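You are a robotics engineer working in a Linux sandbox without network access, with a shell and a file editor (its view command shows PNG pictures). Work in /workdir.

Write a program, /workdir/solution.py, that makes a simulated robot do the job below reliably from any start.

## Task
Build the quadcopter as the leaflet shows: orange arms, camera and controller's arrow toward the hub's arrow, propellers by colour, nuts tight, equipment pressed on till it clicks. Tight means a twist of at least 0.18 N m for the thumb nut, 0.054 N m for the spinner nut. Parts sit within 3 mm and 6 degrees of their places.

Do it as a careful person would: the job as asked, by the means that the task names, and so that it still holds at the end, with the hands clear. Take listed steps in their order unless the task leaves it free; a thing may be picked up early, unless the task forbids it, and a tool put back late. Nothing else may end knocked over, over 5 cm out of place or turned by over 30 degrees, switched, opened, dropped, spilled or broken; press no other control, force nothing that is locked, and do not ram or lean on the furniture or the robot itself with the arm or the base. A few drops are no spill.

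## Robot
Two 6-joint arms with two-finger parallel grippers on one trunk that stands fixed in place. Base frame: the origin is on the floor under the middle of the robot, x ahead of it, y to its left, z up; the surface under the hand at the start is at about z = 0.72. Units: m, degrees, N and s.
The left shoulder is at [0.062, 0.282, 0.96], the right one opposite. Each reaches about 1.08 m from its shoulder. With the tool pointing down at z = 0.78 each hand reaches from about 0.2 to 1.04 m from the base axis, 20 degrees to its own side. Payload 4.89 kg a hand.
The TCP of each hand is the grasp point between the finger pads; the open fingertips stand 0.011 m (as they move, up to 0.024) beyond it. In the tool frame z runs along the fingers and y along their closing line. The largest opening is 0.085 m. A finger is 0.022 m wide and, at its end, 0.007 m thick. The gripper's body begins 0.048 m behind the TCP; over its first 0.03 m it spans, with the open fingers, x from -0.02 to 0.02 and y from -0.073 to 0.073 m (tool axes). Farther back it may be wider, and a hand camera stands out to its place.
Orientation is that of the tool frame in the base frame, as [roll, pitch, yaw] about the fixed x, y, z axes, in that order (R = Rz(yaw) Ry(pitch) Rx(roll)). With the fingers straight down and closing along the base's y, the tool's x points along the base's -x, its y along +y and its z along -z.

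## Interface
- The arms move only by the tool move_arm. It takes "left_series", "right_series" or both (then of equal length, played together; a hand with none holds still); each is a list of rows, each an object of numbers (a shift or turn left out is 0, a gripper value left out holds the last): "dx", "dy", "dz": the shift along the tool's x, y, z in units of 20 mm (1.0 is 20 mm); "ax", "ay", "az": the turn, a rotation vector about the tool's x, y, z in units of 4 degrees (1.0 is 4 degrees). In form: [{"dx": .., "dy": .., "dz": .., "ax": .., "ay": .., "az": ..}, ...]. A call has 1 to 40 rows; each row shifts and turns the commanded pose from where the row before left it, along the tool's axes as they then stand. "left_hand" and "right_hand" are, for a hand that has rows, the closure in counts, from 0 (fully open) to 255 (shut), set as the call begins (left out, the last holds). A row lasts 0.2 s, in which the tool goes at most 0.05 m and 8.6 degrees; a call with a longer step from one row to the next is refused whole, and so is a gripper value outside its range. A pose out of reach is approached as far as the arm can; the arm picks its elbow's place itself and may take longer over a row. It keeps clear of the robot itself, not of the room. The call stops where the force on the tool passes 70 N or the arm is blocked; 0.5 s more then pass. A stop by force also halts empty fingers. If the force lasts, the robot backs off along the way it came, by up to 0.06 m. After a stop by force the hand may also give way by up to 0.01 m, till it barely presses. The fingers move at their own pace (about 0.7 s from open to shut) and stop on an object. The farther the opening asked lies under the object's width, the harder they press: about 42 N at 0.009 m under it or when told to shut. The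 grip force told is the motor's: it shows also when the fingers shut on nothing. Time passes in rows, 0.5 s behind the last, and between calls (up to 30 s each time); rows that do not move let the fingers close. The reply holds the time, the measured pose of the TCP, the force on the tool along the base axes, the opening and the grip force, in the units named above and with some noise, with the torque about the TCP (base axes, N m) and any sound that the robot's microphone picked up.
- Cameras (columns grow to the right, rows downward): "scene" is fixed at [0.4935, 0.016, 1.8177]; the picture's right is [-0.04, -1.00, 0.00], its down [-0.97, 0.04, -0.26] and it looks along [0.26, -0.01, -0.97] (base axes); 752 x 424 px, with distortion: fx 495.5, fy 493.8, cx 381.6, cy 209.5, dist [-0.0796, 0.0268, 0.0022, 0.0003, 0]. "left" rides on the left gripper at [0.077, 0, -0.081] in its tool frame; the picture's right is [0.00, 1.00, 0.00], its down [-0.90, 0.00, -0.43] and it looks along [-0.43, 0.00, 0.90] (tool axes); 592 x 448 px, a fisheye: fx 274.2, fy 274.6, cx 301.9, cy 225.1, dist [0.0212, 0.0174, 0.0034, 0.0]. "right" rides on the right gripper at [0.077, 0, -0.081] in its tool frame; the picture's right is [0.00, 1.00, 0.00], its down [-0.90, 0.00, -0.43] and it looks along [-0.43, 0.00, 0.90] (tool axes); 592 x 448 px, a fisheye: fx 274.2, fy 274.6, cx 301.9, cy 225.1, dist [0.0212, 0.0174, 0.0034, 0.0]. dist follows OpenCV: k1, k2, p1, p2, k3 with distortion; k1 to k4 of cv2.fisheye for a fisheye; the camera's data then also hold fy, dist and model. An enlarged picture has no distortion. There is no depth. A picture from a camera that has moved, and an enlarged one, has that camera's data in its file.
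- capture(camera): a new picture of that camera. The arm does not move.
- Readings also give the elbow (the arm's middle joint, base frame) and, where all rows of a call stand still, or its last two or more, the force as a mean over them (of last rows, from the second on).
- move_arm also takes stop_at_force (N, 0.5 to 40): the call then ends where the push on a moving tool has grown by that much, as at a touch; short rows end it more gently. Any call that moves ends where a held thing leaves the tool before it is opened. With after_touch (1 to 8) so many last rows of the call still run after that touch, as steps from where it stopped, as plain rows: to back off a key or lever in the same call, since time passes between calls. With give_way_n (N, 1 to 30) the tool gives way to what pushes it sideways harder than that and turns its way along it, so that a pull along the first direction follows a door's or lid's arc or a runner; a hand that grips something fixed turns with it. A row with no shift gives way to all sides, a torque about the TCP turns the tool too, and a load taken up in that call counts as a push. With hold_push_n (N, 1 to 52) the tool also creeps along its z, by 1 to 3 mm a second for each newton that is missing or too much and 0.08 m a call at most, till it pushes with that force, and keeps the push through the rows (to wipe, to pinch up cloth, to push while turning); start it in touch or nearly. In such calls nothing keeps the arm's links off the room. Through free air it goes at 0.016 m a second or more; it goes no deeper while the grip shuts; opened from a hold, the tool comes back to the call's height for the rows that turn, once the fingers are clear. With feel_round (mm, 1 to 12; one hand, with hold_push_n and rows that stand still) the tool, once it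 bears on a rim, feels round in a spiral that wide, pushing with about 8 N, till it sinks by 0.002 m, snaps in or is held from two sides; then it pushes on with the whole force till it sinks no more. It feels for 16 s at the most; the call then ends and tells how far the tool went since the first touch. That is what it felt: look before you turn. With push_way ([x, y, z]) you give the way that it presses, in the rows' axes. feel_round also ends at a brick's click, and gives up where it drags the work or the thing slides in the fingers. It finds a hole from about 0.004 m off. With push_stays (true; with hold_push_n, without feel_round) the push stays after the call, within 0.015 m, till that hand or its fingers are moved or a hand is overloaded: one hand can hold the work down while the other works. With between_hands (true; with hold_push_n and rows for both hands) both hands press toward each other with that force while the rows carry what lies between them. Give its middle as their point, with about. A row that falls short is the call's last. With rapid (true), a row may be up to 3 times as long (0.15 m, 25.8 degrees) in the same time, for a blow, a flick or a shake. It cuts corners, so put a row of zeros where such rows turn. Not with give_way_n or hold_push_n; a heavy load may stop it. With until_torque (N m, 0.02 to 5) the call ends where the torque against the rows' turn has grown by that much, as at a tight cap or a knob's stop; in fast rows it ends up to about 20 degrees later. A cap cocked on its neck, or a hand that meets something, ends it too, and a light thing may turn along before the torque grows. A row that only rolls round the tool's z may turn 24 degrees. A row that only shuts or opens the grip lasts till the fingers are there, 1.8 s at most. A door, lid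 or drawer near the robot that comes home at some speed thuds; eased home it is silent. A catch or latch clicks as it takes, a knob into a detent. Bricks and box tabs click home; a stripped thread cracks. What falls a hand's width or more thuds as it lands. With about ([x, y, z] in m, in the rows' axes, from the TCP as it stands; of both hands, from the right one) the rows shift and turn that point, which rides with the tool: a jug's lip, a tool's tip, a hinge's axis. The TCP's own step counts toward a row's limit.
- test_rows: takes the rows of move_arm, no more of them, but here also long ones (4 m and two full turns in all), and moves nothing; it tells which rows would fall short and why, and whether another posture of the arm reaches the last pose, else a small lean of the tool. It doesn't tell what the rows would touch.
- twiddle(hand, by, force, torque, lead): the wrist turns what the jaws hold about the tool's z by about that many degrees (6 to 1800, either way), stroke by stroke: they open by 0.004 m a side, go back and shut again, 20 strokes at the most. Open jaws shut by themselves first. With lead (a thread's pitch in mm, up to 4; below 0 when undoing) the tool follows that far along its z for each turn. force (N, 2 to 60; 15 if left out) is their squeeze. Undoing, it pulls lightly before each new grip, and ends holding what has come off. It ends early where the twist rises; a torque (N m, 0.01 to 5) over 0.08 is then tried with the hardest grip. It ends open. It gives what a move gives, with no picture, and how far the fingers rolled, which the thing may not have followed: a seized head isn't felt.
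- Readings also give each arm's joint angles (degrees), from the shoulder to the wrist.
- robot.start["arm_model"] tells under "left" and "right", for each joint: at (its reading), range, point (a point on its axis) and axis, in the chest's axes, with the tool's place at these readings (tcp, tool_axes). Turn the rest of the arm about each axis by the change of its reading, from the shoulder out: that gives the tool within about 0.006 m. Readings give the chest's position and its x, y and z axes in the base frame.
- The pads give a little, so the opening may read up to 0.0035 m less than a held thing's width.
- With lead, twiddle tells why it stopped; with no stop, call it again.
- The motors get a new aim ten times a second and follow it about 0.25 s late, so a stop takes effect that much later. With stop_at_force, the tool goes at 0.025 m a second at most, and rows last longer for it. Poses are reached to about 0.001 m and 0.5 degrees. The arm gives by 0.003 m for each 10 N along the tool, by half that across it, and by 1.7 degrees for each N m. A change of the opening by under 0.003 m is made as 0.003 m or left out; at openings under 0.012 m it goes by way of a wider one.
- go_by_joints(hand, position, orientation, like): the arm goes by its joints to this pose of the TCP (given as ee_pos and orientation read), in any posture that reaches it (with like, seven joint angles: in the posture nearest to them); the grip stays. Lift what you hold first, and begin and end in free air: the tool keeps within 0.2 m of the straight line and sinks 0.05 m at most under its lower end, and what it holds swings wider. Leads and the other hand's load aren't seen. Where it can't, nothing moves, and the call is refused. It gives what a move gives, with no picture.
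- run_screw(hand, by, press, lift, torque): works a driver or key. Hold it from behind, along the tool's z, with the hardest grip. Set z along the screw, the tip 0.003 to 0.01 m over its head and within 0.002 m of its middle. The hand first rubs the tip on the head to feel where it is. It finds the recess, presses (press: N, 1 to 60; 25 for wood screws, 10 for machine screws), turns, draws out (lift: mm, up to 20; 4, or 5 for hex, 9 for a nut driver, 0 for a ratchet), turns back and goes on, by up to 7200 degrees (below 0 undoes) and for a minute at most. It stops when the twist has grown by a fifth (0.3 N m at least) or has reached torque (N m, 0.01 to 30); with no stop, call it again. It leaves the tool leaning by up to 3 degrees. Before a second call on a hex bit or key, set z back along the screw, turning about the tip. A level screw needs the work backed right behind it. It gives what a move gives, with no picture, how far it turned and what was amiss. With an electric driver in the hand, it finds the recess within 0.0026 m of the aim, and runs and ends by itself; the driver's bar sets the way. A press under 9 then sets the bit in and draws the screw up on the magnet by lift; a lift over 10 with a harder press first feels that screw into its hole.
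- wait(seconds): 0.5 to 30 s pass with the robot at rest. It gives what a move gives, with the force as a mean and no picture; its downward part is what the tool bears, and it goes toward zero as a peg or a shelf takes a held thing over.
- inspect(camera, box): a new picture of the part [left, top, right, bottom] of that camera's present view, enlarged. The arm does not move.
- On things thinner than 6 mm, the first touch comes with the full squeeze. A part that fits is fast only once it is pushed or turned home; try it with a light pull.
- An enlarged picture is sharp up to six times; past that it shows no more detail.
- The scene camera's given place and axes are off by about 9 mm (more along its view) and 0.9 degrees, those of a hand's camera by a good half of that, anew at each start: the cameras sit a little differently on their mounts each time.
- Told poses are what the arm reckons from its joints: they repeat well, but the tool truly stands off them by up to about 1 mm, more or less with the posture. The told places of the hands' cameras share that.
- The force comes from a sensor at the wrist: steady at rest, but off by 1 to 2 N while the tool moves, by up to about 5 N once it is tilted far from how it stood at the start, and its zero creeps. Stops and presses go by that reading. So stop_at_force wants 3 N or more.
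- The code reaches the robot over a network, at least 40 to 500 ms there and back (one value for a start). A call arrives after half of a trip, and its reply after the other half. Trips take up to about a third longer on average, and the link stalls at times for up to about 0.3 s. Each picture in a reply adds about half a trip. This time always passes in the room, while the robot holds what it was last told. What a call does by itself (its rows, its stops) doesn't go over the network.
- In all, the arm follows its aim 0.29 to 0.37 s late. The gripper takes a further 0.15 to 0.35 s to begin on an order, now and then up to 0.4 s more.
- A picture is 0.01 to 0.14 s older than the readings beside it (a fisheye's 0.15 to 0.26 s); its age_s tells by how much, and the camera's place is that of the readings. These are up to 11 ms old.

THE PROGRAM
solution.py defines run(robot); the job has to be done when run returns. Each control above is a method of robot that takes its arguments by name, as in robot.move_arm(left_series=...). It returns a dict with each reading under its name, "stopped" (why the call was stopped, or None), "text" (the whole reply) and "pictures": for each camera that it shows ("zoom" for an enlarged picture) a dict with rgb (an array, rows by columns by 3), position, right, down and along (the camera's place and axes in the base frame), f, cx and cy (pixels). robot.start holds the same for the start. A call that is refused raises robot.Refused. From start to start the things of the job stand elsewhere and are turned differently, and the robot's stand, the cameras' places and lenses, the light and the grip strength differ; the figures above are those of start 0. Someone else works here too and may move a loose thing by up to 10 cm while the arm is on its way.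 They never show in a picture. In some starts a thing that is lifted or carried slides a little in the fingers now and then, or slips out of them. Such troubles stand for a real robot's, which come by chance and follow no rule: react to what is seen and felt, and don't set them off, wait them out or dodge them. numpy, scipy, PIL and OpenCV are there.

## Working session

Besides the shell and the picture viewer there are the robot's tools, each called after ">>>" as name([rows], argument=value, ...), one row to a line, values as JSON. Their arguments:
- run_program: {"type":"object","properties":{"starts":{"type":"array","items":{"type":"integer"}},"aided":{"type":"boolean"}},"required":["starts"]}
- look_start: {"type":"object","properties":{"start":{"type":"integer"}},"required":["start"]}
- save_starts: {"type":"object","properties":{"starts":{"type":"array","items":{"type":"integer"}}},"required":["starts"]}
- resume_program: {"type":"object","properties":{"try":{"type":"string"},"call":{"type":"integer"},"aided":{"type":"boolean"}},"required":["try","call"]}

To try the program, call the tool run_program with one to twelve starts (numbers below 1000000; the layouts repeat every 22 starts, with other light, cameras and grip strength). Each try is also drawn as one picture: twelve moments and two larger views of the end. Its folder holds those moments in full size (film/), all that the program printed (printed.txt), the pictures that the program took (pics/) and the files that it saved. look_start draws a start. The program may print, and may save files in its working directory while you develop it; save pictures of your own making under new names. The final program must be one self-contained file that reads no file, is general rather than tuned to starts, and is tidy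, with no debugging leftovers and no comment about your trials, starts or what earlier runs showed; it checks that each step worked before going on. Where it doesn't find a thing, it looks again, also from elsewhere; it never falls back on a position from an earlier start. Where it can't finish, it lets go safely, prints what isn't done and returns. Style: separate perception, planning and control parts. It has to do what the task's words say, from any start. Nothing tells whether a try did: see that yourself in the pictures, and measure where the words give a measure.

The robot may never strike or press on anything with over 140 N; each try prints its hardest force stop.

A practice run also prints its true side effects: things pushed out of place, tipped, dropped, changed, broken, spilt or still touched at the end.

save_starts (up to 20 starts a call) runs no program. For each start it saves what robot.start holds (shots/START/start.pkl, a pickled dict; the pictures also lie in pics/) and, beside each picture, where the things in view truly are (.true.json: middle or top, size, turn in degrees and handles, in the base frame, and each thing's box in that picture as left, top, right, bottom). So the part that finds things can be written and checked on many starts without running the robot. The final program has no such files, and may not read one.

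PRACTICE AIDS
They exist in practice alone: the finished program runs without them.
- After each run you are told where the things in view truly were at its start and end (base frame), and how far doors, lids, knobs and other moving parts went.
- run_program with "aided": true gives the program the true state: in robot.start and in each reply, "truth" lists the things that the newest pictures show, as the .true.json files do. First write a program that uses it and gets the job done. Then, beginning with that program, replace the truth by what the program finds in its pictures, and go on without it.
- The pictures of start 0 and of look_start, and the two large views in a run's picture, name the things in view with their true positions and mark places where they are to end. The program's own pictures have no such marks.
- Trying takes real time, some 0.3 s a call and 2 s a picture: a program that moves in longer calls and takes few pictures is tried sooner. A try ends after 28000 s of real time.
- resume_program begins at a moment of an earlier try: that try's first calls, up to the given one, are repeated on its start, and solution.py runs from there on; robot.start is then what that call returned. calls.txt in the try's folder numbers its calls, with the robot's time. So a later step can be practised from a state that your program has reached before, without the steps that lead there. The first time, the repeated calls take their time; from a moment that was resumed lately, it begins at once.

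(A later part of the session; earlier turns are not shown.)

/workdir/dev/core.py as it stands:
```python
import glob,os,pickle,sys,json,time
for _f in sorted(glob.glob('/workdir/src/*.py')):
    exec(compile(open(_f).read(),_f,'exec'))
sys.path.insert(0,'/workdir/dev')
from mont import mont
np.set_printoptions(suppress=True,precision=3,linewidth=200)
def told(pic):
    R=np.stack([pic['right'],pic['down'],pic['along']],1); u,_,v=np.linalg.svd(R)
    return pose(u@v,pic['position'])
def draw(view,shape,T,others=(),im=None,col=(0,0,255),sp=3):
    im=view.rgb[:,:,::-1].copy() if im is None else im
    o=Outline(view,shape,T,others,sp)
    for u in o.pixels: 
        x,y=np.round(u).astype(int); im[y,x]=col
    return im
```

>>> run_program(starts=[12,18,1,5,13,15], aided=true)

```text
start 12: the program ran to its end; ended at 2470 s after 729 calls; force stops 0; side effects: none; picture: runs/020_start12/film.png
truly, at the start (base frame, m): quadcopter hub middle [0.874, -0.12, 0.743], turned -75.0 degrees; motor arm middle [0.767, 0.062, 0.748], turned 89.0 degrees; motor arm middle [0.732, 0.266, 0.748], turned 177.0 degrees; motor arm middle [0.724, 0.194, 0.748], turned -11.0 degrees; motor arm middle [0.574, 0.323, 0.748], turned -22.0 degrees; top deck middle [1.072, 0.212, 0.731], turned -93.0 degrees; small propeller middle [0.771, -0.241, 0.725], turned -2.0 degrees; small propeller middle [0.818, -0.407, 0.725], turned -4.0 degrees; small propeller middle [0.867, -0.31, 0.725], turned 22.0 degrees; small propeller middle [0.794, -0.45, 0.725], turned 0.0 degrees; thumb nut middle [0.878, 0.058, 0.726], turned -125.0 degrees; flight controller middle [0.99, -0.215, 0.727], turned 131.0 degrees; small battery middle [0.68, -0.569, 0.731], turned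 -76.0 degrees; nose camera middle [1.043, -0.37, 0.731], turned -5.0 degrees; snap canopy middle [0.872, -0.556, 0.734], turned 117.0 degrees; compass mast middle [0.971, -0.004, 0.734], turned -112.0 degrees
truly, at the end (base frame, m): quadcopter hub middle [0.59, 0.002, 0.744], turned 180.0 degrees; motor arm middle [0.534, 0.057, 0.755], turned 135.0 degrees; motor arm middle [0.645, 0.057, 0.755], turned 45.0 degrees; motor arm middle [0.645, -0.054, 0.755], turned -46.0 degrees; motor arm middle [0.534, -0.053, 0.755], turned -135.0 degrees; top deck middle [0.59, -0.006, 0.757], turned -180.0 degrees; small propeller middle [0.678, 0.09, 0.776], turned -45.0 degrees; small propeller middle [0.502, 0.089, 0.776], turned 44.0 degrees; small propeller middle [0.501, -0.086, 0.776], turned -45.0 degrees; small propeller middle [0.677, -0.086, 0.776], turned 42.0 degrees; thumb nut middle [0.59, 0.002, 0.759], turned 163.0 degrees; small battery middle [0.59, -0.051, 0.764], turned 0.0 degrees; nose camera middle [0.589, 0.088, 0.764], turned -179.0 degrees; snap canopy middle [0.589, 0.025, 0.767], turned -180.0 degrees; compass mast middle [0.59, -0.097, 0.779], turned -68.0 degrees; spinner nut middle [0.501, 0.089, 0.793], turned -58.0 degrees
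Step 3: the fingers did not close on the top deck as they should.

start 18: the program ran to its end; ended at 1505 s after 638 calls; force stops 0; side effects: quad thumb nut is still touched; picture: runs/020_start18/film.png
truly, at the start (base frame, m): quadcopter hub middle [0.825, -0.125, 0.743], turned -159.0 degrees; motor arm middle [0.688, 0.057, 0.748], turned 66.0 degrees; motor arm middle [0.816, 0.192, 0.755], turned -174.0 degrees; motor arm middle [0.823, 0.133, 0.755], turned -174.0 degrees; motor arm middle [0.596, 0.142, 0.748], turned -73.0 degrees; top deck middle [1.056, 0.256, 0.737], turned 123.0 degrees; small propeller middle [0.752, -0.314, 0.725], turned -17.0 degrees; small propeller middle [0.74, -0.483, 0.725], turned -16.0 degrees; small propeller middle [0.705, -0.376, 0.725], turned 6.0 degrees; small propeller middle [0.732, -0.598, 0.725], turned -66.0 degrees; thumb nut middle [0.823, 0.007, 0.726], turned 12.0 degrees; flight controller middle [0.959, -0.23, 0.727], turned -104.0 degrees; small battery middle [0.888, -0.243, 0.731], turned 172.0 degrees; nose camera middle [0.97, -0.334, 0.731], turned -151.0 degrees; snap canopy middle [1.086, -0.572, 0.734], turned -28.0 degrees; compass mast middle [1.04, -0.452, 0.734], turned 18.0 degrees
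truly, at the end (base frame, m): quadcopter hub middle [0.55, -0.36, 0.744], turned 56.0 degrees; motor arm middle [0.626, -0.343, 0.756], turned 14.0 degrees; motor arm middle [0.566, -0.437, 0.756], turned -77.0 degrees; motor arm middle [0.533, -0.284, 0.756], turned 103.0 degrees; motor arm middle [0.472, -0.377, 0.754], turned -166.0 degrees; top deck middle [0.544, -0.356, 0.759], turned 57.0 degrees; small propeller middle [0.752, -0.314, 0.725], turned -17.0 degrees; small propeller middle [0.74, -0.483, 0.725], turned -16.0 degrees; small propeller middle [0.705, -0.376, 0.725], turned 6.0 degrees; small propeller middle [0.732, -0.598, 0.725], turned -66.0 degrees; thumb nut middle [0.55, -0.36, 0.761], turned 69.0 degrees; flight controller middle [0.959, -0.23, 0.727], turned -104.0 degrees; small battery middle [0.888, -0.243, 0.731], turned 172.0 degrees; nose camera middle [0.97, -0.334, 0.731], turned -151.0 degrees; snap canopy middle [1.086, -0.572, 0.734], turned -28.0 degrees; compass mast middle [1.04, -0.452, 0.734], turned 18.0 degrees
Step 1: the hub slipped out of the fingers.
Step 1: the hub slipped out of the fingers.
Step 1: the hub is not where it was seen.
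Step 4: the thumb nut slipped out of the fingers.
Step 4: the left hand did not get where it should.
Step 4: the build is not where it was.
Step 4: there is no way to put the thumb nut on.
Step 4: the right hand did not get where it should.
Step 4: the fingers did not close on the thumb nut as they should.
Step 4: the right hand did not get where it should.
Step 4: something lies where the thumb nut was to be put.
Step 4: something lies where the thumb nut was to be put.
Step 4: something lies where the thumb nut was to be put.
Finishing: something lies where the thumb nut was to be put.
Finishing: something lies where the thumb nut was to be put.
Finishing: something lies where the thumb nut was to be put.
Finishing: something lies where the thumb nut was to be put.
Not done: thumb nut (step 4), camera (step 5), battery (step 5), controller (step 5), canopy (step 6), mast (step 7), green propeller (step 8), green propeller (step 8), white propeller (step 8), white propeller (step 8), spinner nut (step 9), spinner nut (step 9), spinner nut (step 9), spinner nut (step 9).

start 1: the program ran to its end; ended at 933 s after 420 calls; force stops 0; side effects: none; picture: runs/020_start1/film.png
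truly, at the start (base frame, m): quadcopter hub middle [0.879, -0.162, 0.743], turned -142.0 degrees; motor arm middle [0.859, 0.021, 0.748], turned 20.0 degrees; motor arm middle [0.75, 0.22, 0.748], turned 8.0 degrees; motor arm middle [0.636, 0.061, 0.748], turned 34.0 degrees; motor arm middle [0.762, 0.316, 0.748], turned -157.0 degrees; top deck middle [0.998, 0.317, 0.736], turned -123.0 degrees; small propeller middle [0.719, -0.288, 0.725], turned -11.0 degrees; small propeller middle [0.636, -0.376, 0.725], turned -6.0 degrees; small propeller middle [0.803, -0.366, 0.725], turned 4.0 degrees; small propeller middle [0.634, -0.505, 0.725], turned -143.0 degrees; thumb nut middle [0.95, -0.048, 0.726], turned -11.0 degrees; flight controller middle [0.964, -0.329, 0.727], turned -117.0 degrees; small battery middle [0.719, -0.205, 0.731], turned 23.0 degrees; nose camera middle [1.037, -0.321, 0.731], turned 44.0 degrees; snap canopy middle [1.042, -0.508, 0.734], turned -118.0 degrees; compass mast middle [0.725, -0.078, 0.734], turned -49.0 degrees
truly, at the end (base frame, m): quadcopter hub middle [0.589, 0.06, 0.743], turned 1.0 degrees; motor arm middle [0.535, 0.004, 0.755], turned -134.0 degrees; motor arm middle [0.646, 0.005, 0.755], turned -44.0 degrees; motor arm middle [0.533, 0.115, 0.755], turned 135.0 degrees; motor arm middle [0.645, 0.117, 0.755], turned 46.0 degrees; top deck middle [1.084, 0.293, 0.728], turned -121.0 degrees; small propeller middle [0.719, -0.288, 0.725], turned -11.0 degrees; small propeller middle [0.636, -0.376, 0.725], turned -6.0 degrees; small propeller middle [0.803, -0.366, 0.725], turned 4.0 degrees; small propeller middle [0.634, -0.505, 0.725], turned -143.0 degrees; thumb nut middle [0.95, -0.048, 0.726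], turned -11.0 degrees; flight controller middle [0.964, -0.329, 0.727], turned -117.0 degrees; small battery middle [0.719, -0.205, 0.731], turned 23.0 degrees; nose camera middle [1.037, -0.321, 0.731], turned 44.0 degrees; snap canopy middle [1.042, -0.508, 0.734], turned -118.0 degrees; compass mast middle [0.725, -0.078, 0.734], turned -49.0 degrees
Step 3: the top deck is not where it was seen.
Step 3: there is no way to take the top deck.
Step 3: there is no way to take the top deck.
Step 3: there is no way to take the top deck.
Step 3: there is no way to take the top deck.
Step 3: there is no way to take the top deck.
Step 3: there is no way to take the top deck.
Step 3: there is no way to take the top deck.
Step 3: there is no way to take the top deck.
Step 3: there is no way to take the top deck.
Not done: top deck (step 3), thumb nut (step 4), camera (step 5), battery (step 5), controller (step 5), canopy (step 6), mast (step 7), green propeller (step 8), green propeller (step 8), white propeller (step 8), white propeller (step 8), spinner nut (step 9), spinner nut (step 9), spinner nut (step 9), spinner nut (step 9).

start 5: the program ran to its end; ended at 2961 s after 1001 calls; force stops 0; side effects: none; picture: runs/020_start5/film.png
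truly, at the start (base frame, m): quadcopter hub middle [0.745, 0.022, 0.743], turned 122.0 degrees; motor arm middle [0.642, 0.146, 0.748], turned 174.0 degrees; motor arm middle [0.7, 0.326, 0.748], turned 4.0 degrees; motor arm middle [0.667, 0.258, 0.748], turned -3.0 degrees; motor arm middle [0.537, 0.338, 0.748], turned -89.0 degrees; top deck middle [0.921, 0.352, 0.74], turned 169.0 degrees; small propeller middle [0.812, -0.141, 0.725], turned -97.0 degrees; small propeller middle [0.817, -0.241, 0.725], turned 10.0 degrees; small propeller middle [0.57, -0.284, 0.725], turned -64.0 degrees; small propeller middle [0.726, -0.291, 0.725], turned 2.0 degrees; thumb nut middle [0.858, 0.052, 0.726], turned -88.0 degrees; flight controller middle [0.899, -0.011, 0.727], turned 139.0 degrees; small battery middle [0.98, -0.371, 0.731], turned -81.0 degrees; nose camera middle [1.014, -0.3, 0.731], turned -111.0 degrees; snap canopy middle [0.803, -0.442, 0.734], turned 101.0 degrees; compass mast middle [0.89, 0.163, 0.734], turned 71.0 degrees
truly, at the end (base frame, m): quadcopter hub middle [0.609, -0.039, 0.744], turned -2.0 degrees; motor arm middle [0.664, -0.095, 0.755], turned -46.0 degrees; motor arm middle [0.553, -0.093, 0.755], turned -136.0 degrees; motor arm middle [0.555, 0.018, 0.755], turned 134.0 degrees; motor arm middle [0.666, 0.016, 0.755], turned 44.0 degrees; top deck middle [0.609, -0.032, 0.757], turned -1.0 degrees; small propeller middle [0.52, -0.125, 0.776], turned 135.0 degrees; small propeller middle [0.524, 0.051, 0.776], turned 44.0 degrees; small propeller middle [0.699, 0.048, 0.776], turned -46.0 degrees; small propeller middle [0.696, -0.129, 0.776], turned 44.0 degrees; small battery middle [0.61, 0.014, 0.764], turned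 -1.0 degrees; nose camera middle [0.608, -0.125, 0.764], turned -1.0 degrees; snap canopy middle [0.609, -0.062, 0.767], turned 179.0 degrees; compass mast middle [0.61, 0.059, 0.779], turned 138.0 degrees; spinner nut middle [0.696, -0.129, 0.793], turned -16.0 degrees; spinner nut middle [0.523, 0.051, 0.793], turned 22.0 degrees
Step 1: something lies where the hub was to be put.
Step 4: the thumb nut slipped out of the fingers.
Step 5: the camera slipped out of the fingers.
Step 5: the controller slipped out of the fingers.
Step 8: the white propeller slipped out of the fingers.
Step 9: the spinner nut is not where it was seen.
Step 9: the fingers did not close on the spinner nut as they should.
Step 9: the spinner nut is not where it was seen.

start 13: the program ran to its end; ended at 2795 s after 923 calls; force stops 0; side effects: none; picture: runs/020_start13/film.png
truly, at the start (base frame, m): quadcopter hub middle [0.777, -0.073, 0.743], turned -93.0 degrees; motor arm middle [0.631, 0.004, 0.748], turned 26.0 degrees; motor arm middle [0.762, 0.235, 0.755], turned -177.0 degrees; motor arm middle [0.765, 0.175, 0.755], turned -177.0 degrees; motor arm middle [0.759, 0.295, 0.755], turned -177.0 degrees; top deck middle [0.903, 0.153, 0.74], turned 178.0 degrees; small propeller middle [0.825, -0.224, 0.725], turned 173.0 degrees; small propeller middle [0.737, -0.415, 0.725], turned -17.0 degrees; small propeller middle [0.703, -0.317, 0.725], turned 180.0 degrees; small propeller middle [0.729, -0.488, 0.725], turned -7.0 degrees; thumb nut middle [0.891, -0.106, 0.726], turned -20.0 degrees; flight controller middle [0.943, -0.326, 0.727], turned -89.0 degrees; small battery middle [1.087, -0.465, 0.731], turned -139.0 degrees; nose camera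 middle [1.028, -0.435, 0.731], turned -177.0 degrees; snap canopy middle [0.956, -0.55, 0.734], turned -120.0 degrees; compass mast middle [0.817, -0.289, 0.734], turned 2.0 degrees
truly, at the end (base frame, m): quadcopter hub middle [0.548, -0.163, 0.744], turned -161.0 degrees; motor arm middle [0.478, -0.128, 0.755], turned 153.0 degrees; motor arm middle [0.58, -0.092, 0.755], turned 66.0 degrees; motor arm middle [0.619, -0.196, 0.755], turned -25.0 degrees; motor arm middle [0.512, -0.232, 0.755], turned -119.0 degrees; top deck middle [0.551, -0.169, 0.757], turned -159.0 degrees; small propeller middle [0.49, -0.272, 0.776], turned 152.0 degrees; small propeller middle [0.437, -0.107, 0.776], turned 63.0 degrees; small propeller middle [0.599, -0.049, 0.776], turned 159.0 degrees; small propeller middle [0.661, -0.215, 0.776], turned 66.0 degrees; thumb nut middle [0.548, -0.163, 0.759], turned -73.0 degrees; small battery middle [0.567, -0.212, 0.764], turned 20.0 degrees; nose camera middle [0.518, -0.081, 0.764], turned -159.0 degrees; snap canopy middle [0.54, -0.141, 0.767], turned -160.0 degrees; compass mast middle [0.583, -0.254, 0.779], turned -18.0 degrees; spinner nut middle [0.437, -0.107, 0.793], turned 14.0 degrees
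Step 1: the left camera does not show the hub as it should.
Step 4: the left hand did not get where it should.
Step 4: the build is not where it was.
Step 4: the battery slipped out of the fingers.
Step 9: the spinner nut is not where it was seen.

start 15: the program ran to its end; ended at 2803 s after 886 calls; force stops 0; side effects: none; picture: runs/020_start15/film.png
truly, at the start (base frame, m): quadcopter hub middle [0.884, -0.154, 0.743], turned 81.0 degrees; motor arm middle [0.738, -0.058, 0.748], turned 88.0 degrees; motor arm middle [0.801, 0.195, 0.755], turned 180.0 degrees; motor arm middle [0.801, 0.135, 0.755], turned 180.0 degrees; motor arm middle [0.666, 0.285, 0.748], turned -78.0 degrees; top deck middle [1.046, 0.238, 0.74], turned -138.0 degrees; small propeller middle [0.714, -0.302, 0.725], turned 21.0 degrees; small propeller middle [0.761, -0.481, 0.725], turned -20.0 degrees; small propeller middle [0.707, -0.385, 0.725], turned -3.0 degrees; small propeller middle [0.642, -0.499, 0.725], turned 64.0 degrees; thumb nut middle [0.867, -0.049, 0.726], turned 149.0 degrees; flight controller middle [0.929, -0.266, 0.727], turned -26.0 degrees; small battery middle [0.836, -0.563, 0.731], turned -7.0 degrees; nose camera middle [0.962, -0.506, 0.731], turned 6.0 degrees; snap canopy middle [1.071, -0.532, 0.734], turned -30.0 degrees; compass mast middle [0.626, -0.219, 0.734], turned -93.0 degrees
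truly, at the end (base frame, m): quadcopter hub middle [0.554, -0.006, 0.743], turned -147.0 degrees; motor arm middle [0.478, 0.013, 0.755], turned 165.0 degrees; motor arm middle [0.569, 0.071, 0.755], turned 81.0 degrees; motor arm middle [0.631, -0.022, 0.755], turned -13.0 degrees; motor arm middle [0.538, -0.082, 0.755], turned -102.0 degrees; top deck middle [0.558, -0.012, 0.757], turned -149.0 degrees; small propeller middle [0.576, 0.117, 0.776], turned -10.0 degrees; small propeller middle [0.676, -0.032, 0.776], turned 77.0 degrees; small propeller middle [0.528, -0.127, 0.776], turned -12.0 degrees; small propeller middle [0.434, 0.025, 0.776], turned 75.0 degrees; thumb nut middle [0.554, -0.006, 0.759], turned 165.0 degrees; small battery middle [0.582, -0.051, 0.764], turned 31.0 degrees; nose camera middle [0.51, 0.068, 0.764], turned -149.0 degrees; snap canopy middle [0.543, 0.014, 0.767], turned 31.0 degrees; compass mast middle [0.605, -0.09, 0.78], turned -63.0 degrees; spinner nut middle [0.433, 0.025, 0.793], turned -40.0 degrees
Step 2: the black arm slipped out of the fingers.
Step 2: the orange arm slipped out of the fingers.
Step 6: the fingers met something on their way to the canopy.
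Step 8: the fingers did not close on the green propeller as they should.
```

```bash
cd /workdir; for s in 12 15 13; do echo "== $s"; sed -n '/STEP 6 /,/DONE 6/p' runs/020_start$s/log.txt | sed -n '/lower from/,$p' | cut -c1-200 | head -42; done
```

```text
== 12
 226  567    lower from [-0.2 0.2 15.9] to [-0.6 0.7 5.3] touch F [0.2 1.0 1.4]
 226  567    steady ('[-90.9 0.0 13.9]', 'lean 45', 'roll 0') cpu0.8
 229  577    sight_anchors topdeck #66 q0.57 [-1.4 0.9 0.1] [-0.1 -0.0 0.0] tr [-0.2 -0.3 0.2] y-0 t0/0
 232  584    shut 48.1 F [0.2 -0.9 -0.3]
 233  638    twiddle 720 720.0 [-0.5 0.4 -2.8] F [0.0 1.0 -0.5] T [-150.0 0.0 0.0]
 235  694    twiddle 720 720.0 [-0.6 0.7 -1.8] F [0.1 1.0 0.0] T [-150.0 20.0 10.0]
 237  749    twiddle 720 720.0 [-0.9 0.6 -2.5] F [-0.2 0.8 0.0] T [-120.0 -20.0 0.0]
 239  767    STOPPED twiddle the twist at the wrist rose to the torque asked for
 239  767    twiddle 720 48.0 [-1.1 1.1 0.1] F [0.0 1.0 -0.4] T [-160.0 0.0 10.0]
 246  785    sight_anchors topdeck #67 q0.65 [1.2 -0.3 -0.3] [-0.0 0.1 0.0] tr [0.0 -0.6 -0.1] y-0 t0/0
 246  785    sits thumbnut #68 q0.64 [0.2 0.3 -0.2] [-0.0 -0.0 2.6] tr [0.2 -0.3 0.2] y0 t0/0
 246  785 DONE 6 h0 a0 a0 a-1 a0 d0
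== 15
 265  636    lower from [0.5 0.1 9.6] to [0.9 0.1 -0.4] touch F [1.1 0.3 0.6]
 271  649    identify thumb nut #68 q0.57 at [559.2 210.5 720.0] moved [-0.8 0.5 -0.1] tr [-0.8 -0.5 0.4] y0 t0/0 cpu1
 271  649   TAKE thumb nut right [0.0 0.0 5.0] lean 0/0 skew 0 open 42 to [560.5 -0.8 753.8] t0
 274  662    take thumbnut #69 q0.52 [0.8 0.8 -0.0] [0.0 -0.0 2.9] tr [-0.0 0.3 0.4] y0 t0/0
 277  669    shut 24.8 F [-0.6 0.6 0.3]
 278  669    sight_grip thumbnut #70 q0.52 [0.0 0.2 -0.0] [0.6 -0.6 4.2] tr [1.2 0.4 -0.6] y0 t1/0
 281  674    held #71 q0.72 [-0.0 -0.0 0.0] [-0.0 0.3 4.0] tr [1.2 0.6 -0.0] y0 t1/2 
 281  674    sight_anchors topdeck #72 q0.70 [0.7 0.5 -0.1] [-0.0 -0.0 -0.3] tr [0.2 -0.4 0.6] y-0 t0/0
 283  677    held #73 q0.68 [-0.0 0.0 -0.0] [-0.1 0.0 -4.0] tr [0.3 0.6 -0.2] y0 t0/1 
 283  677    sight_anchors topdeck #74 q0.60 [-0.2 0.2 -0.1] [-0.0 0.0 0.0] tr [0.0 -0.2 0.5] y-0 t0/0
 285  681    lower from [0.5 -0.1 16.5] to [-0.5 -0.1 5.4] touch F [-0.7 0.9 0.5]
 285  681    steady ('[90.9 0.0 13.9]', 'lean 45', 'roll -30') cpu0.6
 288  692    sight_anchors topdeck #75 q0.11 [0.3 -0.5 -0.0] [0.0 0.0 -0.7] tr [-2.7 -0.7 0.5] y-28 t0/0
 291  739    twiddle 720 720.0 [-1.5 -3.9 -0.2] F [-0.6 0.2 0.0] T [-10.0 -100.0 0.0]
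 293  799    twiddle 720 720.0 [-2.7 -4.5 0.4] F [-0.6 0.5 0.1] T [-60.0 -90.0 -10.0]
 295  859    STOPPED twiddle the twist at the wrist rose to the torque asked for
 295  859    twiddle 720 676.0 [-5.4 -5.0 -0.3] F [-0.7 0.5 0.0] T [-60.0 -100.0 0.0]
 302  879    sight_anchors topdeck #76 q0.05 [-3.6 5.1 0.0] [0.0 -0.0 -1.6] tr [-0.5 9.9 0.5] y-33 t0/0
 302  879 DONE 6 h33 a30 a37 a32 a34 d31
== 13
 247  569    lower from [0.5 0.6 15.9] to [-0.3 0.4 5.6] touch F [-0.4 0.1 0.9]
 247  569    steady ('[90.9 0.0 13.9]', 'lean 45', 'roll -30') cpu0.6
 250  578    sight_anchors topdeck #65 q0.10 [-0.3 -0.0 0.0] [0.0 -0.0 1.4] tr [-3.0 2.1 0.5] y-24 t0/0
 252  582 SETBACK the left hand did not get where it should False
 255  592 STEP 6 thumb nut cpu 79
 259  599    held #66 q0.56 [2.1 0.0 0.0] [0.4 -1.1 -1.9] tr [0.2 0.9 -0.3] y0 t1/0 
 262  609    lower from [-0.0 1.0 9.3] to [0.4 0.2 0.4] touch F [-0.6 -0.6 0.9]
 268  621    identify thumb nut #67 q0.42 at [470.0 49.8 720.0] moved [-0.0 -0.2 0.0] tr [-0.0 0.8 0.4] y0 t0/0 cpu1
 268  621   TAKE thumb nut left [0.0 0.0 5.0] lean 0/0 skew 0 open 42 to [551.1 -160.1 753.6] t0
 271  631    take thumbnut #68 q0.49 [-0.3 -0.3 -0.0] [0.0 0.0 -1.5] tr [-0.3 0.6 0.4] y0 t0/0
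 274  638    shut 25.9 F [0.4 0.2 0.0]
 275  638    sight_grip thumbnut #69 q0.44 [0.2 -0.1 -0.2] [-0.3 -0.3 3.8] tr [0.3 0.3 -0.8] y0 t0/0
 278  644    held #70 q0.59 [-0.1 0.0 0.1] [0.0 -0.3 4.0] tr [0.6 -0.8 -0.0] y0 t0/1 
 278  644    sight_anchors topdeck #71 q0.07 [1.6 -7.1 0.0] [0.0 -0.0 -3.3] tr [-1.1 -5.0 0.5] y-40 t0/0
 278  644 SETBACK the build is not where it was True
 278  644 STEP 6 thumb nut cpu 81
 282  651    held #72 q0.48 [-0.1 -0.0 0.2] [0.1 -0.4 -4.1] tr [0.4 -0.2 -0.2] y0 t0/1 
 285  661    lower from [1.3 0.1 8.7] to [-0.1 -0.1 -0.4] touch F [0.6 0.3 0.9]
 310  697    find_build build #73 q0.12 [-1.6 -0.7 0.0] [-0.0 -0.0 4.6] 
 310  697    stock True missing [] cpu9
 314  716    identify battery #75 q0.15 at [1074.2 -449.8 742.0] moved [14.8 8.8 -0.0] tr [-12.8 15.2 0.0] y0 t180/0 cpu2
 314  716    locate battery #76 q0.67 at [1087.3 -464.9 720.8] tr [0.3 0.1 0.8] y-0 t0/0 cpu2
 318  727    identify thumb nut #77 q0.14 at [1093.3 -478.6 733.1] moved [13.7 5.0 -0.0] tr [367.8 -453.3 7.1] y0 t90/0 cpu1
 318  727    locate thumb nut #78 q0.00 at [1094.4 -447.1 771.5] tr [368.6 -420.0 49.5] y0 t52/0 cpu2
 322  737    identify camera #79 q0.67 at [1028.7 -440.0 720.0] moved [4.3 0.7 -0.0] tr [0.5 0.3 -0.1] y-1 t0/0 cpu5
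 322  737   TAKE battery right [0.7 0.0 9.3] lean 45/45 skew 15 open 47 to [530.0 -400.0 720.0] t0
 324  752    take battery #80 q0.67 [-0.2 0.5 -0.0] [-0.0 -0.0 -0.0] tr [0.2 0.6 0.8] y-0 t0/0
 327  759    shut 30.1 F [-0.7 1.8 1.9]
 328  759    sight_grip battery #81 q0.74 [1.8 -1.2 -0.5] [0.3 0.2 0.2] tr [0.4 0.7 0.9] y0 t0/0
 330  765    STOPPED move_arm stopped in row 18 (right hand): the held thing left the tool; the commanded pose is now the measured one
 330  765 SETBACK the battery slipped out of the fingers True
 330  765 STEP 6 thumb nut cpu 103
 355  803    find_build build #82 q0.59 [-0.0 0.6 -0.2] [-0.0 0.0 -0.0] 
 355  803    stock True missing [] cpu7
 359  819    identify thumb nut #84 q0.49 at [729.4 -29.8 720.0] moved [0.1 -0.1 -0.0] tr [-0.6 0.2 0.4] y0 t0/0 cpu1
 359  819   TAKE thumb nut left [0.0 0.0 5.0] lean 0/0 skew 0 open 42 to [548.3 -162.4 753.2] t0
 361  825    take thumbnut #85 q0.50 [0.4 0.1 -0.0] [0.0 -0.0 -1.2] tr [-0.2 0.3 0.4] y0 t0/0
 364  832    shut 25.9 F [0.2 0.8 0.8]
 365  832    sight_grip thumbnut #86 q0.42 [0.1 -0.0 -0.2] [-0.0 -0.8 0.3] tr [0.1 -0.5 -0.5] y0 t1/1
 368  837    held #87 q0.61 [-0.1 -0.0 0.1] [-0.0 -0.2 -2.0] tr [0.1 -0.6 -0.4] y0 t0/1 
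 368  837    sight_anchors topdeck #88 q0.64 [0.4 -0.1 0.2] [-0.0 -0.0 -0.0] tr [-0.8 -0.0 0.3] y-1 t0/0
 370  840    held #89 q0.57 [-0.1 0.0 0.1] [0.0 -0.0 4.0] tr [0.1 -0.1 0.1] y0 t0/1 
```

```bash
cd /workdir && for s in 18; do echo "== $s"; sed -n '/STEP 6 /,$p' runs/020_start$s/log.txt | cut -c1-220 | head -70; done
```

```text
== 18
 285  663 STEP 6 thumb nut cpu 120
 289  670    identify thumb nut #66 q0.36 at [822.3 7.3 720.0] moved [-0.5 1.8 -0.0] tr [-0.7 0.3 0.4] y0 t0/0 cpu1
 289  670   TAKE thumb nut right [0.0 0.0 5.0] lean 0/0 skew 0 open 42 to [571.7 -139.8 753.4] t0
 292  683    take thumbnut #67 q0.56 [0.8 -0.2 0.0] [0.0 -0.0 -3.1] tr [0.1 0.1 0.4] y0 t0/0
 295  689    shut 26.0 F [-0.3 0.0 2.3]
 296  689    sight_grip thumbnut #68 q0.46 [-0.2 0.1 -0.2] [0.3 -0.4 -2.0] tr [0.1 0.2 -0.4] y0 t1/0
 298  693    STOPPED move_arm stopped in row 4 (right hand): the held thing left the tool; the commanded pose is now the measured one
 298  693 SETBACK the thumb nut slipped out of the fingers True
 298  693 STEP 6 thumb nut cpu 122
 323  728    find_build build #69 q0.52 [-0.1 -0.9 -0.2] [-0.0 -0.0 -0.0] 
 323  728    stock True missing [] cpu8
 327  745    identify thumb nut #71 q0.48 at [822.5 7.1 720.0] moved [0.6 1.1 0.0] tr [-0.5 0.1 0.4] y0 t0/0 cpu1
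 327  745   TAKE thumb nut right [0.0 0.0 5.0] lean 0/0 skew 0 open 42 to [571.6 -140.7 753.2] t0
 330  756    take thumbnut #72 q0.56 [0.7 -0.3 -0.0] [0.0 -0.0 2.8] tr [0.2 -0.1 0.4] y0 t0/0
 333  763    shut 23.9 F [-0.3 -0.1 1.1]
 334  763    sight_grip thumbnut #73 q0.54 [0.2 0.2 -0.0] [0.4 -0.7 0.0] tr [0.3 0.3 -0.5] y0 t1/0
 337  769    held #74 q0.70 [-0.1 -0.0 0.1] [-0.0 -0.1 2.0] tr [0.8 0.5 -0.4] y0 t0/1 
 337  769    sight_anchors topdeck #75 q0.65 [0.5 0.5 0.3] [-0.0 -0.0 -0.3] tr [0.0 -0.2 0.4] y0 t0/0
 339  771    held #76 q0.65 [-0.0 0.0 0.1] [0.0 -0.2 2.0] tr [0.2 0.3 0.1] y0 t0/1 
 339  771    sight_anchors topdeck #77 q0.58 [-0.3 0.1 -0.1] [-0.0 -0.0 -0.1] tr [-0.3 -0.1 0.3] y0 t0/0
 341  775    lower from [-0.2 -0.2 16.4] to [-0.5 -0.3 5.1] touch F [-1.0 -0.5 1.4]
 341  775    steady ('[-90.9 0.0 13.9]', 'lean 45', 'roll -30') cpu0.5
 344  784    sight_anchors topdeck #78 q0.09 [1.5 -0.0 -0.0] [-0.0 0.0 -1.4] tr [5.2 0.9 0.3] y-28 t0/0
 346  788 SETBACK the left hand did not get where it should False
 349  798 STEP 6 thumb nut cpu 133
 353  805    held #79 q0.56 [0.1 0.0 0.0] [0.2 -1.2 -3.9] tr [-0.1 -0.0 -0.7] y0 t1/1 
 356  815    lower from [-0.1 -0.2 10.6] to [0.0 0.3 0.1] touch F [-0.5 -0.1 1.1]
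 362  827    identify thumb nut #80 q0.18 at [569.7 69.7 720.0] moved [-0.3 -0.3 0.0] tr [-0.3 -0.3 0.4] y0 t0/0 cpu1
 362  827    locate thumb nut #81 q0.43 at [569.7 69.7 719.8] tr [-0.3 -0.3 0.2] y0 t0/0 cpu2
 362  827   TAKE thumb nut right [0.0 0.0 2.0] lean 0/0 skew 0 open 42 to [560.0 -350.0 720.0] t0
 364  835    take thumbnut #82 q0.56 [0.3 0.2 0.0] [0.0 -0.0 3.0] tr [0.0 -0.1 0.2] y0 t0/0
 367  841    shut 25.1 F [-0.6 -0.4 0.7]
 368  841    sight_grip thumbnut #83 q0.52 [-0.1 0.1 -0.1] [0.2 -0.5 1.9] tr [-0.0 0.2 -0.9] y0 t1/0
 371  848    held #84 q0.56 [-0.1 0.0 0.1] [0.0 -0.4 -0.1] tr [0.9 0.3 -1.0] y0 t1/1 
 374  854    lower from [0.7 -0.1 10.4] to [-0.6 0.3 -0.5] touch F [-0.4 -0.1 0.8]
 380  866    identify thumb nut #85 q0.64 at [558.6 -349.9 720.0] moved [-1.4 0.1 0.0] tr [-0.4 0.1 0.4] y0 t0/0 cpu1
 380  866   TAKE thumb nut right [0.0 0.0 5.0] lean 0/0 skew 0 open 42 to [571.7 -140.0 753.4] t0
 382  872    take thumbnut #86 q0.52 [0.3 0.3 -0.0] [-0.0 0.0 -3.1] tr [-0.1 0.4 0.4] y0 t0/0
 385  879    shut 23.9 F [-0.7 -0.1 1.8]
 386  879    sight_grip thumbnut #87 q0.56 [0.3 0.1 -0.1] [0.2 -0.6 0.1] tr [0.3 -0.2 -0.6] y0 t1/1
 389  884    held #88 q0.71 [-0.1 -0.0 0.1] [-0.0 0.1 2.0] tr [0.4 0.1 0.1] y0 t0/1 
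 389  884    sight_anchors topdeck #89 q0.10 [10.4 4.7 -0.0] [0.0 0.0 5.1] tr [14.1 5.6 0.3] y-22 t0/0
 389  884 SETBACK the build is not where it was True
 389  884 STEP 6 thumb nut cpu 140
 393  892    held #90 q0.56 [-0.0 0.0 0.1] [-0.1 -0.5 -2.1] tr [0.8 0.4 -0.2] y0 t0/1 
 396  901    lower from [1.6 -0.3 10.4] to [0.1 -0.1 0.0] touch F [-0.6 -0.2 1.9]
 421  936    find_build build #91 q0.07 [9.5 -5.6 0.0] [0.0 0.0 4.8] 
 421  936    stock True missing [] cpu18
 425  961    identify thumb nut #93 q0.57 at [569.4 69.6 720.0] moved [-0.7 0.5 0.0] tr [-0.6 0.6 0.4] y0 t0/0 cpu1
 425  961   TAKE thumb nut left [0.0 0.0 2.0] lean 0/0 skew 0 open 42 to [700.0 40.0 720.0] t0
 427  969    take thumbnut #94 q0.48 [0.0 0.1 -0.0] [0.0 -0.0 -1.5] tr [-0.5 0.7 0.4] y0 t0/0
 430  976    shut 25.7 F [-0.9 -0.3 -0.3]
 431  976    sight_grip thumbnut #95 q0.43 [0.6 -0.3 -0.1] [-0.2 -0.7 -4.2] tr [-0.1 0.1 -0.7] y0 t0/0
 434  980    held #96 q0.50 [-0.3 -0.0 0.3] [0.1 -0.6 -2.2] tr [0.1 -0.1 -0.5] y0 t1/1 
 437  986    lower from [0.1 0.2 10.3] to [0.2 -0.0 -0.3] touch F [-0.6 0.1 0.3]
 443  998    identify thumb nut #97 q0.54 at [699.1 40.3 720.0] moved [-0.9 0.3 0.0] tr [-0.9 0.3 0.4] y0 t0/0 cpu1
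 443  998   TAKE thumb nut left [0.0 0.0 2.0] lean 0/0 skew 0 open 42 to [570.0 70.0 720.0] t0
 445 1004    take thumbnut #98 q0.50 [0.4 0.2 -0.0] [0.0 0.0 3.0] tr [-0.5 0.5 0.4] y0 t0/0
 448 1011    shut 26.0 F [-1.5 0.0 0.0]
 449 1011    sight_grip thumbnut #99 q0.45 [0.4 -0.1 0.0] [-0.2 -0.5 2.2] tr [-0.3 0.1 -0.6] y0 t1/0
 452 1016    held #100 q0.49 [-0.2 -0.0 0.2] [0.0 -0.5 -2.0] tr [0.4 0.1 0.1] y0 t0/1 
 455 1021    lower from [-0.5 -0.1 9.5] to [-0.3 0.0 -0.1] touch F [-1.0 -0.2 0.3]
 461 1034    identify thumb nut #101 q0.50 at [569.0 70.3 720.0] moved [-1.0 0.3 0.0] tr [-0.0 0.3 0.4] y0 t0/0 cpu1
 461 1034   TAKE thumb nut left [0.0 0.0 2.0] lean 0/0 skew 0 open 42 to [700.0 40.0 720.0] t0
 463 1042    take thumbnut #102 q0.48 [0.0 -0.1 -0.0] [-0.0 -0.0 3.2] tr [-0.0 0.2 0.4] y0 t0/0
 466 1048    shut 25.7 F [-1.0 0.4 0.2]
 467 1048    sight_grip thumbnut #103 q0.42 [0.5 -0.1 -0.3] [-0.0 -0.6 -0.1] tr [0.5 0.4 0.3] y0 t0/0
 470 1053    held #104 q0.47 [-0.3 0.0 0.5] [-0.2 -0.5 2.1] tr [0.0 0.6 0.1] y0 t1/0 
 473 1059    lower from [0.1 -0.1 10.2] to [0.1 -0.2 -0.3] touch F [-1.4 -0.1 0.0]
 479 1071    identify thumb nut #105 q0.60 at [699.4 40.1 720.0] moved [-0.6 0.1 0.0] tr [-0.6 0.1 0.4] y0 t0/0 cpu1
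```

```bash
cd /workdir && sed -n '/STEP 6 /,$p' runs/020_start18/log.txt | awk '$1>=479' | grep -v -e 'sight_grip' -e ' take ' -e 'shut' | cut -c1-190 | head -60
```

```text
 479 1071    identify thumb nut #105 q0.60 at [699.4 40.1 720.0] moved [-0.6 0.1 0.0] tr [-0.6 0.1 0.4] y0 t0/0 cpu1
 479 1071   TAKE thumb nut left [0.0 0.0 2.0] lean 0/0 skew 0 open 42 to [570.0 70.0 720.0] t0
 488 1089    held #108 q0.46 [-0.3 0.1 0.3] [-0.2 -0.5 2.3] tr [0.3 0.3 -0.5] y0 t0/1 
 491 1094    lower from [-0.1 -0.5 9.8] to [-0.0 1.2 -0.2] touch F [-1.1 -0.5 0.1]
 497 1106    identify thumb nut #109 q0.51 at [568.9 71.0 720.0] moved [-1.1 1.0 0.0] tr [-0.1 -0.0 0.4] y0 t0/0 cpu1
 497 1106   TAKE thumb nut left [0.0 0.0 2.0] lean 0/0 skew 0 open 42 to [700.0 40.0 720.0] t0
 506 1124    held #112 q0.50 [-0.2 -0.0 0.3] [0.1 -0.4 -0.1] tr [-0.1 -0.3 -0.4] y0 t0/1 
 509 1130    lower from [0.2 0.4 9.9] to [0.5 0.1 -0.3] touch F [-0.7 -0.3 0.8]
 511 1134 SETBACK there is no way to put the thumb nut on True
 511 1134 STEP 6 thumb nut cpu 173
 536 1170    find_build build #113 q0.51 [5.4 -1.5 -0.2] [0.0 -0.0 5.3] 
 536 1170    stock True missing [] cpu7
 540 1184    identify thumb nut #115 q0.40 at [699.6 40.5 720.0] moved [0.5 0.5 0.0] tr [-0.4 0.5 0.4] y0 t0/0 cpu1
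 540 1184   TAKE thumb nut right [0.0 0.0 5.0] lean 0/0 skew 0 open 42 to [570.6 -140.6 753.1] t0
 550 1207    held #118 q0.65 [-0.1 0.0 0.1] [-0.1 0.1 -4.0] tr [0.9 -0.3 -0.8] y0 t0/1 
 550 1207    sight_anchors topdeck #119 q0.65 [0.1 0.7 0.2] [-0.0 0.0 -1.4] tr [-0.6 0.3 0.2] y-1 t0/0
 552 1210    held #120 q0.60 [-0.0 0.0 0.1] [-0.1 -0.0 -0.0] tr [0.6 0.4 -0.3] y0 t0/0 
 552 1210    sight_anchors topdeck #121 q0.58 [0.2 0.1 -0.1] [-0.0 0.1 0.0] tr [-0.4 0.3 0.0] y-1 t0/0
 554 1214    lower from [0.3 -0.5 16.4] to [-0.5 0.1 5.5] touch F [-0.5 -0.9 1.8]
 554 1214    steady ('[-90.9 0.0 13.9]', 'lean 45', 'roll -60') cpu0.6
 557 1222    sight_anchors topdeck #122 q0.09 [-3.3 2.3 -0.1] [-0.0 -0.0 -1.7] tr [0.4 8.6 -0.0] y-57 t0/0
 561 1271    twiddle 720 720.0 [-0.4 -2.4 0.5] F [-0.2 -0.4 0.5] T [50.0 -40.0 20.0]
 563 1320    twiddle 720 720.0 [-0.6 -1.8 -0.3] F [-1.1 -0.7 0.4] T [80.0 -170.0 20.0]
 564 1322 SETBACK the right hand did not get where it should False
 567 1331 STEP 6 thumb nut cpu 184
 572 1347    identify thumb nut #123 q0.00 at [557.2 -153.5 720.0] moved [-13.5 -13.5 -33.1] tr [-13.8 -11.5 -34.6] y0 t0/0 cpu0
 572 1347    locate thumb nut #124 q0.27 at [572.0 -146.0 757.0] tr [-0.4 1.0 -0.2] y0 t54/0 cpu2
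 572 1347   TAKE thumb nut left [4.9 2.8 8.8] lean 9/45 skew 0 open 42 to [570.0 70.0 720.2] t0
 580 1366 SETBACK the fingers did not close on the thumb nut as they should False
 580 1366 STEP 6 thumb nut cpu 188
 586 1381    identify thumb nut #127 q0.00 at [556.8 -155.3 720.0] moved [-13.5 -13.5 -34.4] tr [-14.2 -12.3 -34.6] y0 t0/0 cpu1
 586 1381    locate thumb nut #128 q0.46 at [570.1 -142.2 755.3] tr [-0.9 0.8 0.7] y0 t0/0 cpu3
 586 1381   TAKE thumb nut right [0.0 0.0 2.0] lean 0/0 skew 0 open 42 to [570.0 70.0 720.0] t0
 596 1408 SETBACK the right hand did not get where it should False
 596 1408 STEP 6 thumb nut cpu 193
 600 1414    held #131 q0.54 [-0.1 0.0 0.1] [0.1 -0.9 -2.1] tr [-0.1 -0.2 -0.3] y0 t1/0 
 602 1421 SETBACK something lies where the thumb nut was to be put True
 602 1421 STEP 6 thumb nut cpu 193
 606 1428    held #132 q0.57 [0.1 -0.0 -0.0] [0.1 -1.0 -0.1] tr [0.3 0.1 -0.4] y0 t1/0 
 608 1434 SETBACK something lies where the thumb nut was to be put True
 608 1434 STEP 6 thumb nut cpu 194
 612 1441    held #133 q0.56 [-0.0 0.0 0.0] [-0.0 -0.8 -4.0] tr [0.3 0.7 -0.3] y0 t1/1 
 614 1448 SETBACK something lies where the thumb nut was to be put True
 618 1454    held #134 q0.54 [0.0 0.0 0.0] [0.0 -0.9 -4.0] tr [-0.1 0.6 -0.4] y0 t1/0 
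 620 1461 SETBACK something lies where the thumb nut was to be put True
 624 1469    held #135 q0.54 [0.1 0.0 -0.0] [-0.2 -1.0 -0.1] tr [0.5 0.4 -0.1] y0 t1/0 
 626 1475 SETBACK something lies where the thumb nut was to be put True
 630 1483    held #136 q0.56 [-0.0 0.0 -0.0] [0.1 -0.3 -4.0] tr [0.5 0.4 -0.3] y0 t0/0 
 632 1489 SETBACK something lies where the thumb nut was to be put True
 636 1498    held #137 q0.55 [0.0 -0.0 0.0] [-0.0 -0.5 2.0] tr [-0.2 -0.0 -0.6] y0 t0/0 
 638 1504 SETBACK something lies where the thumb nut was to be put True
 638 1504 END cpu 196 mem 394 MB
```

```bash
cd /workdir && for s in 12 1 5 13 15 18; do echo "== $s"; grep -e SETBACK -e 'DONE 6' -e 'DONE 19' -e END -e steady -e locate -e 'STOPPED move' runs/020_start$s/log.txt | cut -c1-150 | grep -v 'held thing left' | head -32; done
```

```text
== 12
  46  114    steady ('[-90.9 0.0 13.9]', 'lean 45', 'roll 60') cpu0.6
  46  114    steady ('[90.9 0.0 13.9]', 'lean 45', 'roll -60') cpu0.5
 187  476 SETBACK the fingers did not close on the top deck as they should False
 226  567    steady ('[-90.9 0.0 13.9]', 'lean 45', 'roll 0') cpu0.8
 246  785 DONE 6 h0 a0 a0 a-1 a0 d0
 593 1687    locate spinner nut #176 q0.00 at [586.6 208.7 718.8] tr - cpu2
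 728 2465 DONE 19 h0 a0 a0 a-1 a0 d0
 729 2470 END cpu 139 mem 397 MB
== 1
  45  108    steady ('[90.9 0.0 13.9]', 'lean 45', 'roll 60') cpu0.5
  45  108    steady ('[-93.9 0.0 10.2]', 'lean 58', 'roll -60') cpu0.7
 180  435 SETBACK the top deck is not where it was seen False
 184  443    locate top deck #51 q0.73 at [1077.8 295.1 720.8] tr [-0.2 -1.5 0.8] y-0 t0/0 cpu2
 184  443 SETBACK there is no way to take the top deck True
 213  502 SETBACK there is no way to take the top deck True
 242  562 SETBACK there is no way to take the top deck True
 271  622 SETBACK there is no way to take the top deck True
 300  680 SETBACK there is no way to take the top deck True
 330  740 SETBACK there is no way to take the top deck True
 359  801 SETBACK there is no way to take the top deck True
 388  860 SETBACK there is no way to take the top deck True
 417  918 SETBACK there is no way to take the top deck True
 420  933 END cpu 179 mem 394 MB
== 5
  45  101    steady ('[90.9 0.0 13.9]', 'lean 45', 'roll 60') cpu0.8
  45  101    steady ('[-90.9 0.0 13.9]', 'lean 45', 'roll -60') cpu0.6
  62  158 SETBACK something lies where the hub was to be put True
 239  564 SETBACK the thumb nut slipped out of the fingers True
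 281  646    steady ('[90.9 0.0 13.9]', 'lean 45', 'roll 30') cpu0.6
 299  854 DONE 6 h-2 a0 a0 a-1 a-1 d-1
 316  901 SETBACK the camera slipped out of the fingers True
 451 1184 SETBACK the controller slipped out of the fingers True
 662 1600 SETBACK the white propeller slipped out of the fingers True
 801 2055 SETBACK the spinner nut is not where it was seen False
 823 2104    locate spinner nut #211 q0.00 at [611.7 171.1 725.0] tr - cpu2
 850 2316    locate spinner nut #221 q0.41 at [886.3 -347.3 730.7] tr - cpu2
 895 2430 SETBACK the fingers did not close on the spinner nut as they should False
 900 2443    locate spinner nut #232 q0.00 at [638.5 144.1 771.1] tr - cpu1
 900 2443 SETBACK the spinner nut is not where it was seen True
1000 2956 DONE 19 h-2 a-1 a-1 a-1 a-1 d-1
1001 2960 END cpu 190 mem 412 MB
== 13
  34   70 SETBACK the left camera does not show the hub as it should True
  81  176    steady ('[-93.9 0.0 10.2]', 'lean 58', 'roll 60') cpu0.9
  81  176    steady ('[90.9 0.0 13.9]', 'lean 45', 'roll -30') cpu0.5
 247  569    steady ('[90.9 0.0 13.9]', 'lean 45', 'roll -30') cpu0.6
 252  582 SETBACK the left hand did not get where it should False
 278  644 SETBACK the build is not where it was True
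 314  716    locate battery #76 q0.67 at [1087.3 -464.9 720.8] tr [0.3 0.1 0.8] y-0 t0/0 cpu2
 318  727    locate thumb nut #78 q0.00 at [1094.4 -447.1 771.5] tr [368.6 -420.0 49.5] y0 t52/0 cpu2
 330  765 SETBACK the battery slipped out of the fingers True
 372  844    steady ('[-93.9 0.0 10.2]', 'lean 58', 'roll 0') cpu0.8
 392 1060 DONE 6 h35 a34 a37 a35 a32 d37
 762 1834 SETBACK the spinner nut is not where it was seen False
 858 2358    locate spinner nut #233 q0.00 at [482.8 -372.6 723.7] tr - cpu2
 922 2791 DONE 19 h34 a33 a36 a35 a31 d36
 923 2795 END cpu 184 mem 404 MB
== 15
  45  113    steady ('[-90.9 0.0 13.9]', 'lean 45', 'roll 60') cpu0.5
  45  113    steady ('[90.9 0.0 13.9]', 'lean 45', 'roll -60') cpu0.5
 101  267 SETBACK the black arm slipped out of the fingers True
 159  395 SETBACK the orange arm slipped out of the fingers True
 184  431    locate green propeller #35 q0.00 at [617.3 -52.4 740.3] tr [-99.5 246.6 11.6] y-66 t133/0 cpu4
 285  681    steady ('[90.9 0.0 13.9]', 'lean 45', 'roll -30') cpu0.6
 302  879 DONE 6 h33 a30 a37 a32 a34 d31
 428 1138 SETBACK the fingers met something on their way to the canopy False
 501 1306    locate mast #126 q0.50 at [559.6 229.2 721.5] tr [-0.4 -0.8 1.5] y0 t0/0 cpu2
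 559 1426 SETBACK the fingers did not close on the green propeller as they should False
 567 1444    locate green propeller #143 q0.73 at [589.3 -482.1 720.4] tr [0.3 -0.1 0.9] y-0 t0/0 cpu1
 776 2222    locate spinner nut #213 q0.15 at [564.2 221.5 723.6] tr - cpu2
 804 2440    locate spinner nut #223 q0.45 at [916.2 -575.5 727.8] tr - cpu2
 885 2798 DONE 19 h33 a30 a36 a32 a33 d31
 886 2803 END cpu 191 mem 422 MB
== 18
  45  105    steady ('[93.9 0.0 10.2]', 'lean 58', 'roll 60') cpu0.9
  45  105    steady ('[-90.9 0.0 13.9]', 'lean 45', 'roll -60') cpu0.5
  57  150 SETBACK the hub slipped out of the fingers True
  94  226 SETBACK the hub slipped out of the fingers True
 123  295    locate black arm #12 q0.14 at [1043.3 -645.8 742.5] tr [310.6 -744.4 -14.8] y123 t105/11 cpu2
 127  307    locate hub #14 q0.15 at [914.9 -720.7 730.3] tr [336.7 -571.9 9.2] y38 t21/0 cpu2
 127  307 SETBACK the hub is not where it was seen True
 298  693 SETBACK the thumb nut slipped out of the fingers True
 341  775    steady ('[-90.9 0.0 13.9]', 'lean 45', 'roll -30') cpu0.5
 346  788 SETBACK the left hand did not get where it should False
 362  827    locate thumb nut #81 q0.43 at [569.7 69.7 719.8] tr [-0.3 -0.3 0.2] y0 t0/0 cpu2
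 389  884 SETBACK the build is not where it was True
 511 1134 SETBACK there is no way to put the thumb nut on True
 554 1214    steady ('[-90.9 0.0 13.9]', 'lean 45', 'roll -60') cpu0.6
 564 1322 SETBACK the right hand did not get where it should False
 572 1347    locate thumb nut #124 q0.27 at [572.0 -146.0 757.0] tr [-0.4 1.0 -0.2] y0 t54/0 cpu2
 580 1366 SETBACK the fingers did not close on the thumb nut as they should False
 586 1381    locate thumb nut #128 q0.46 at [570.1 -142.2 755.3] tr [-0.9 0.8 0.7] y0 t0/0 cpu3
 596 1408 SETBACK the right hand did not get where it should False
 602 1421 SETBACK something lies where the thumb nut was to be put True
 608 1434 SETBACK something lies where the thumb nut was to be put True
 614 1448 SETBACK something lies where the thumb nut was to be put True
 620 1461 SETBACK something lies where the thumb nut was to be put True
 626 1475 SETBACK something lies where the thumb nut was to be put True
 632 1489 SETBACK something lies where the thumb nut was to be put True
 638 1504 SETBACK something lies where the thumb nut was to be put True
 638 1504 END cpu 196 mem 394 MB
```

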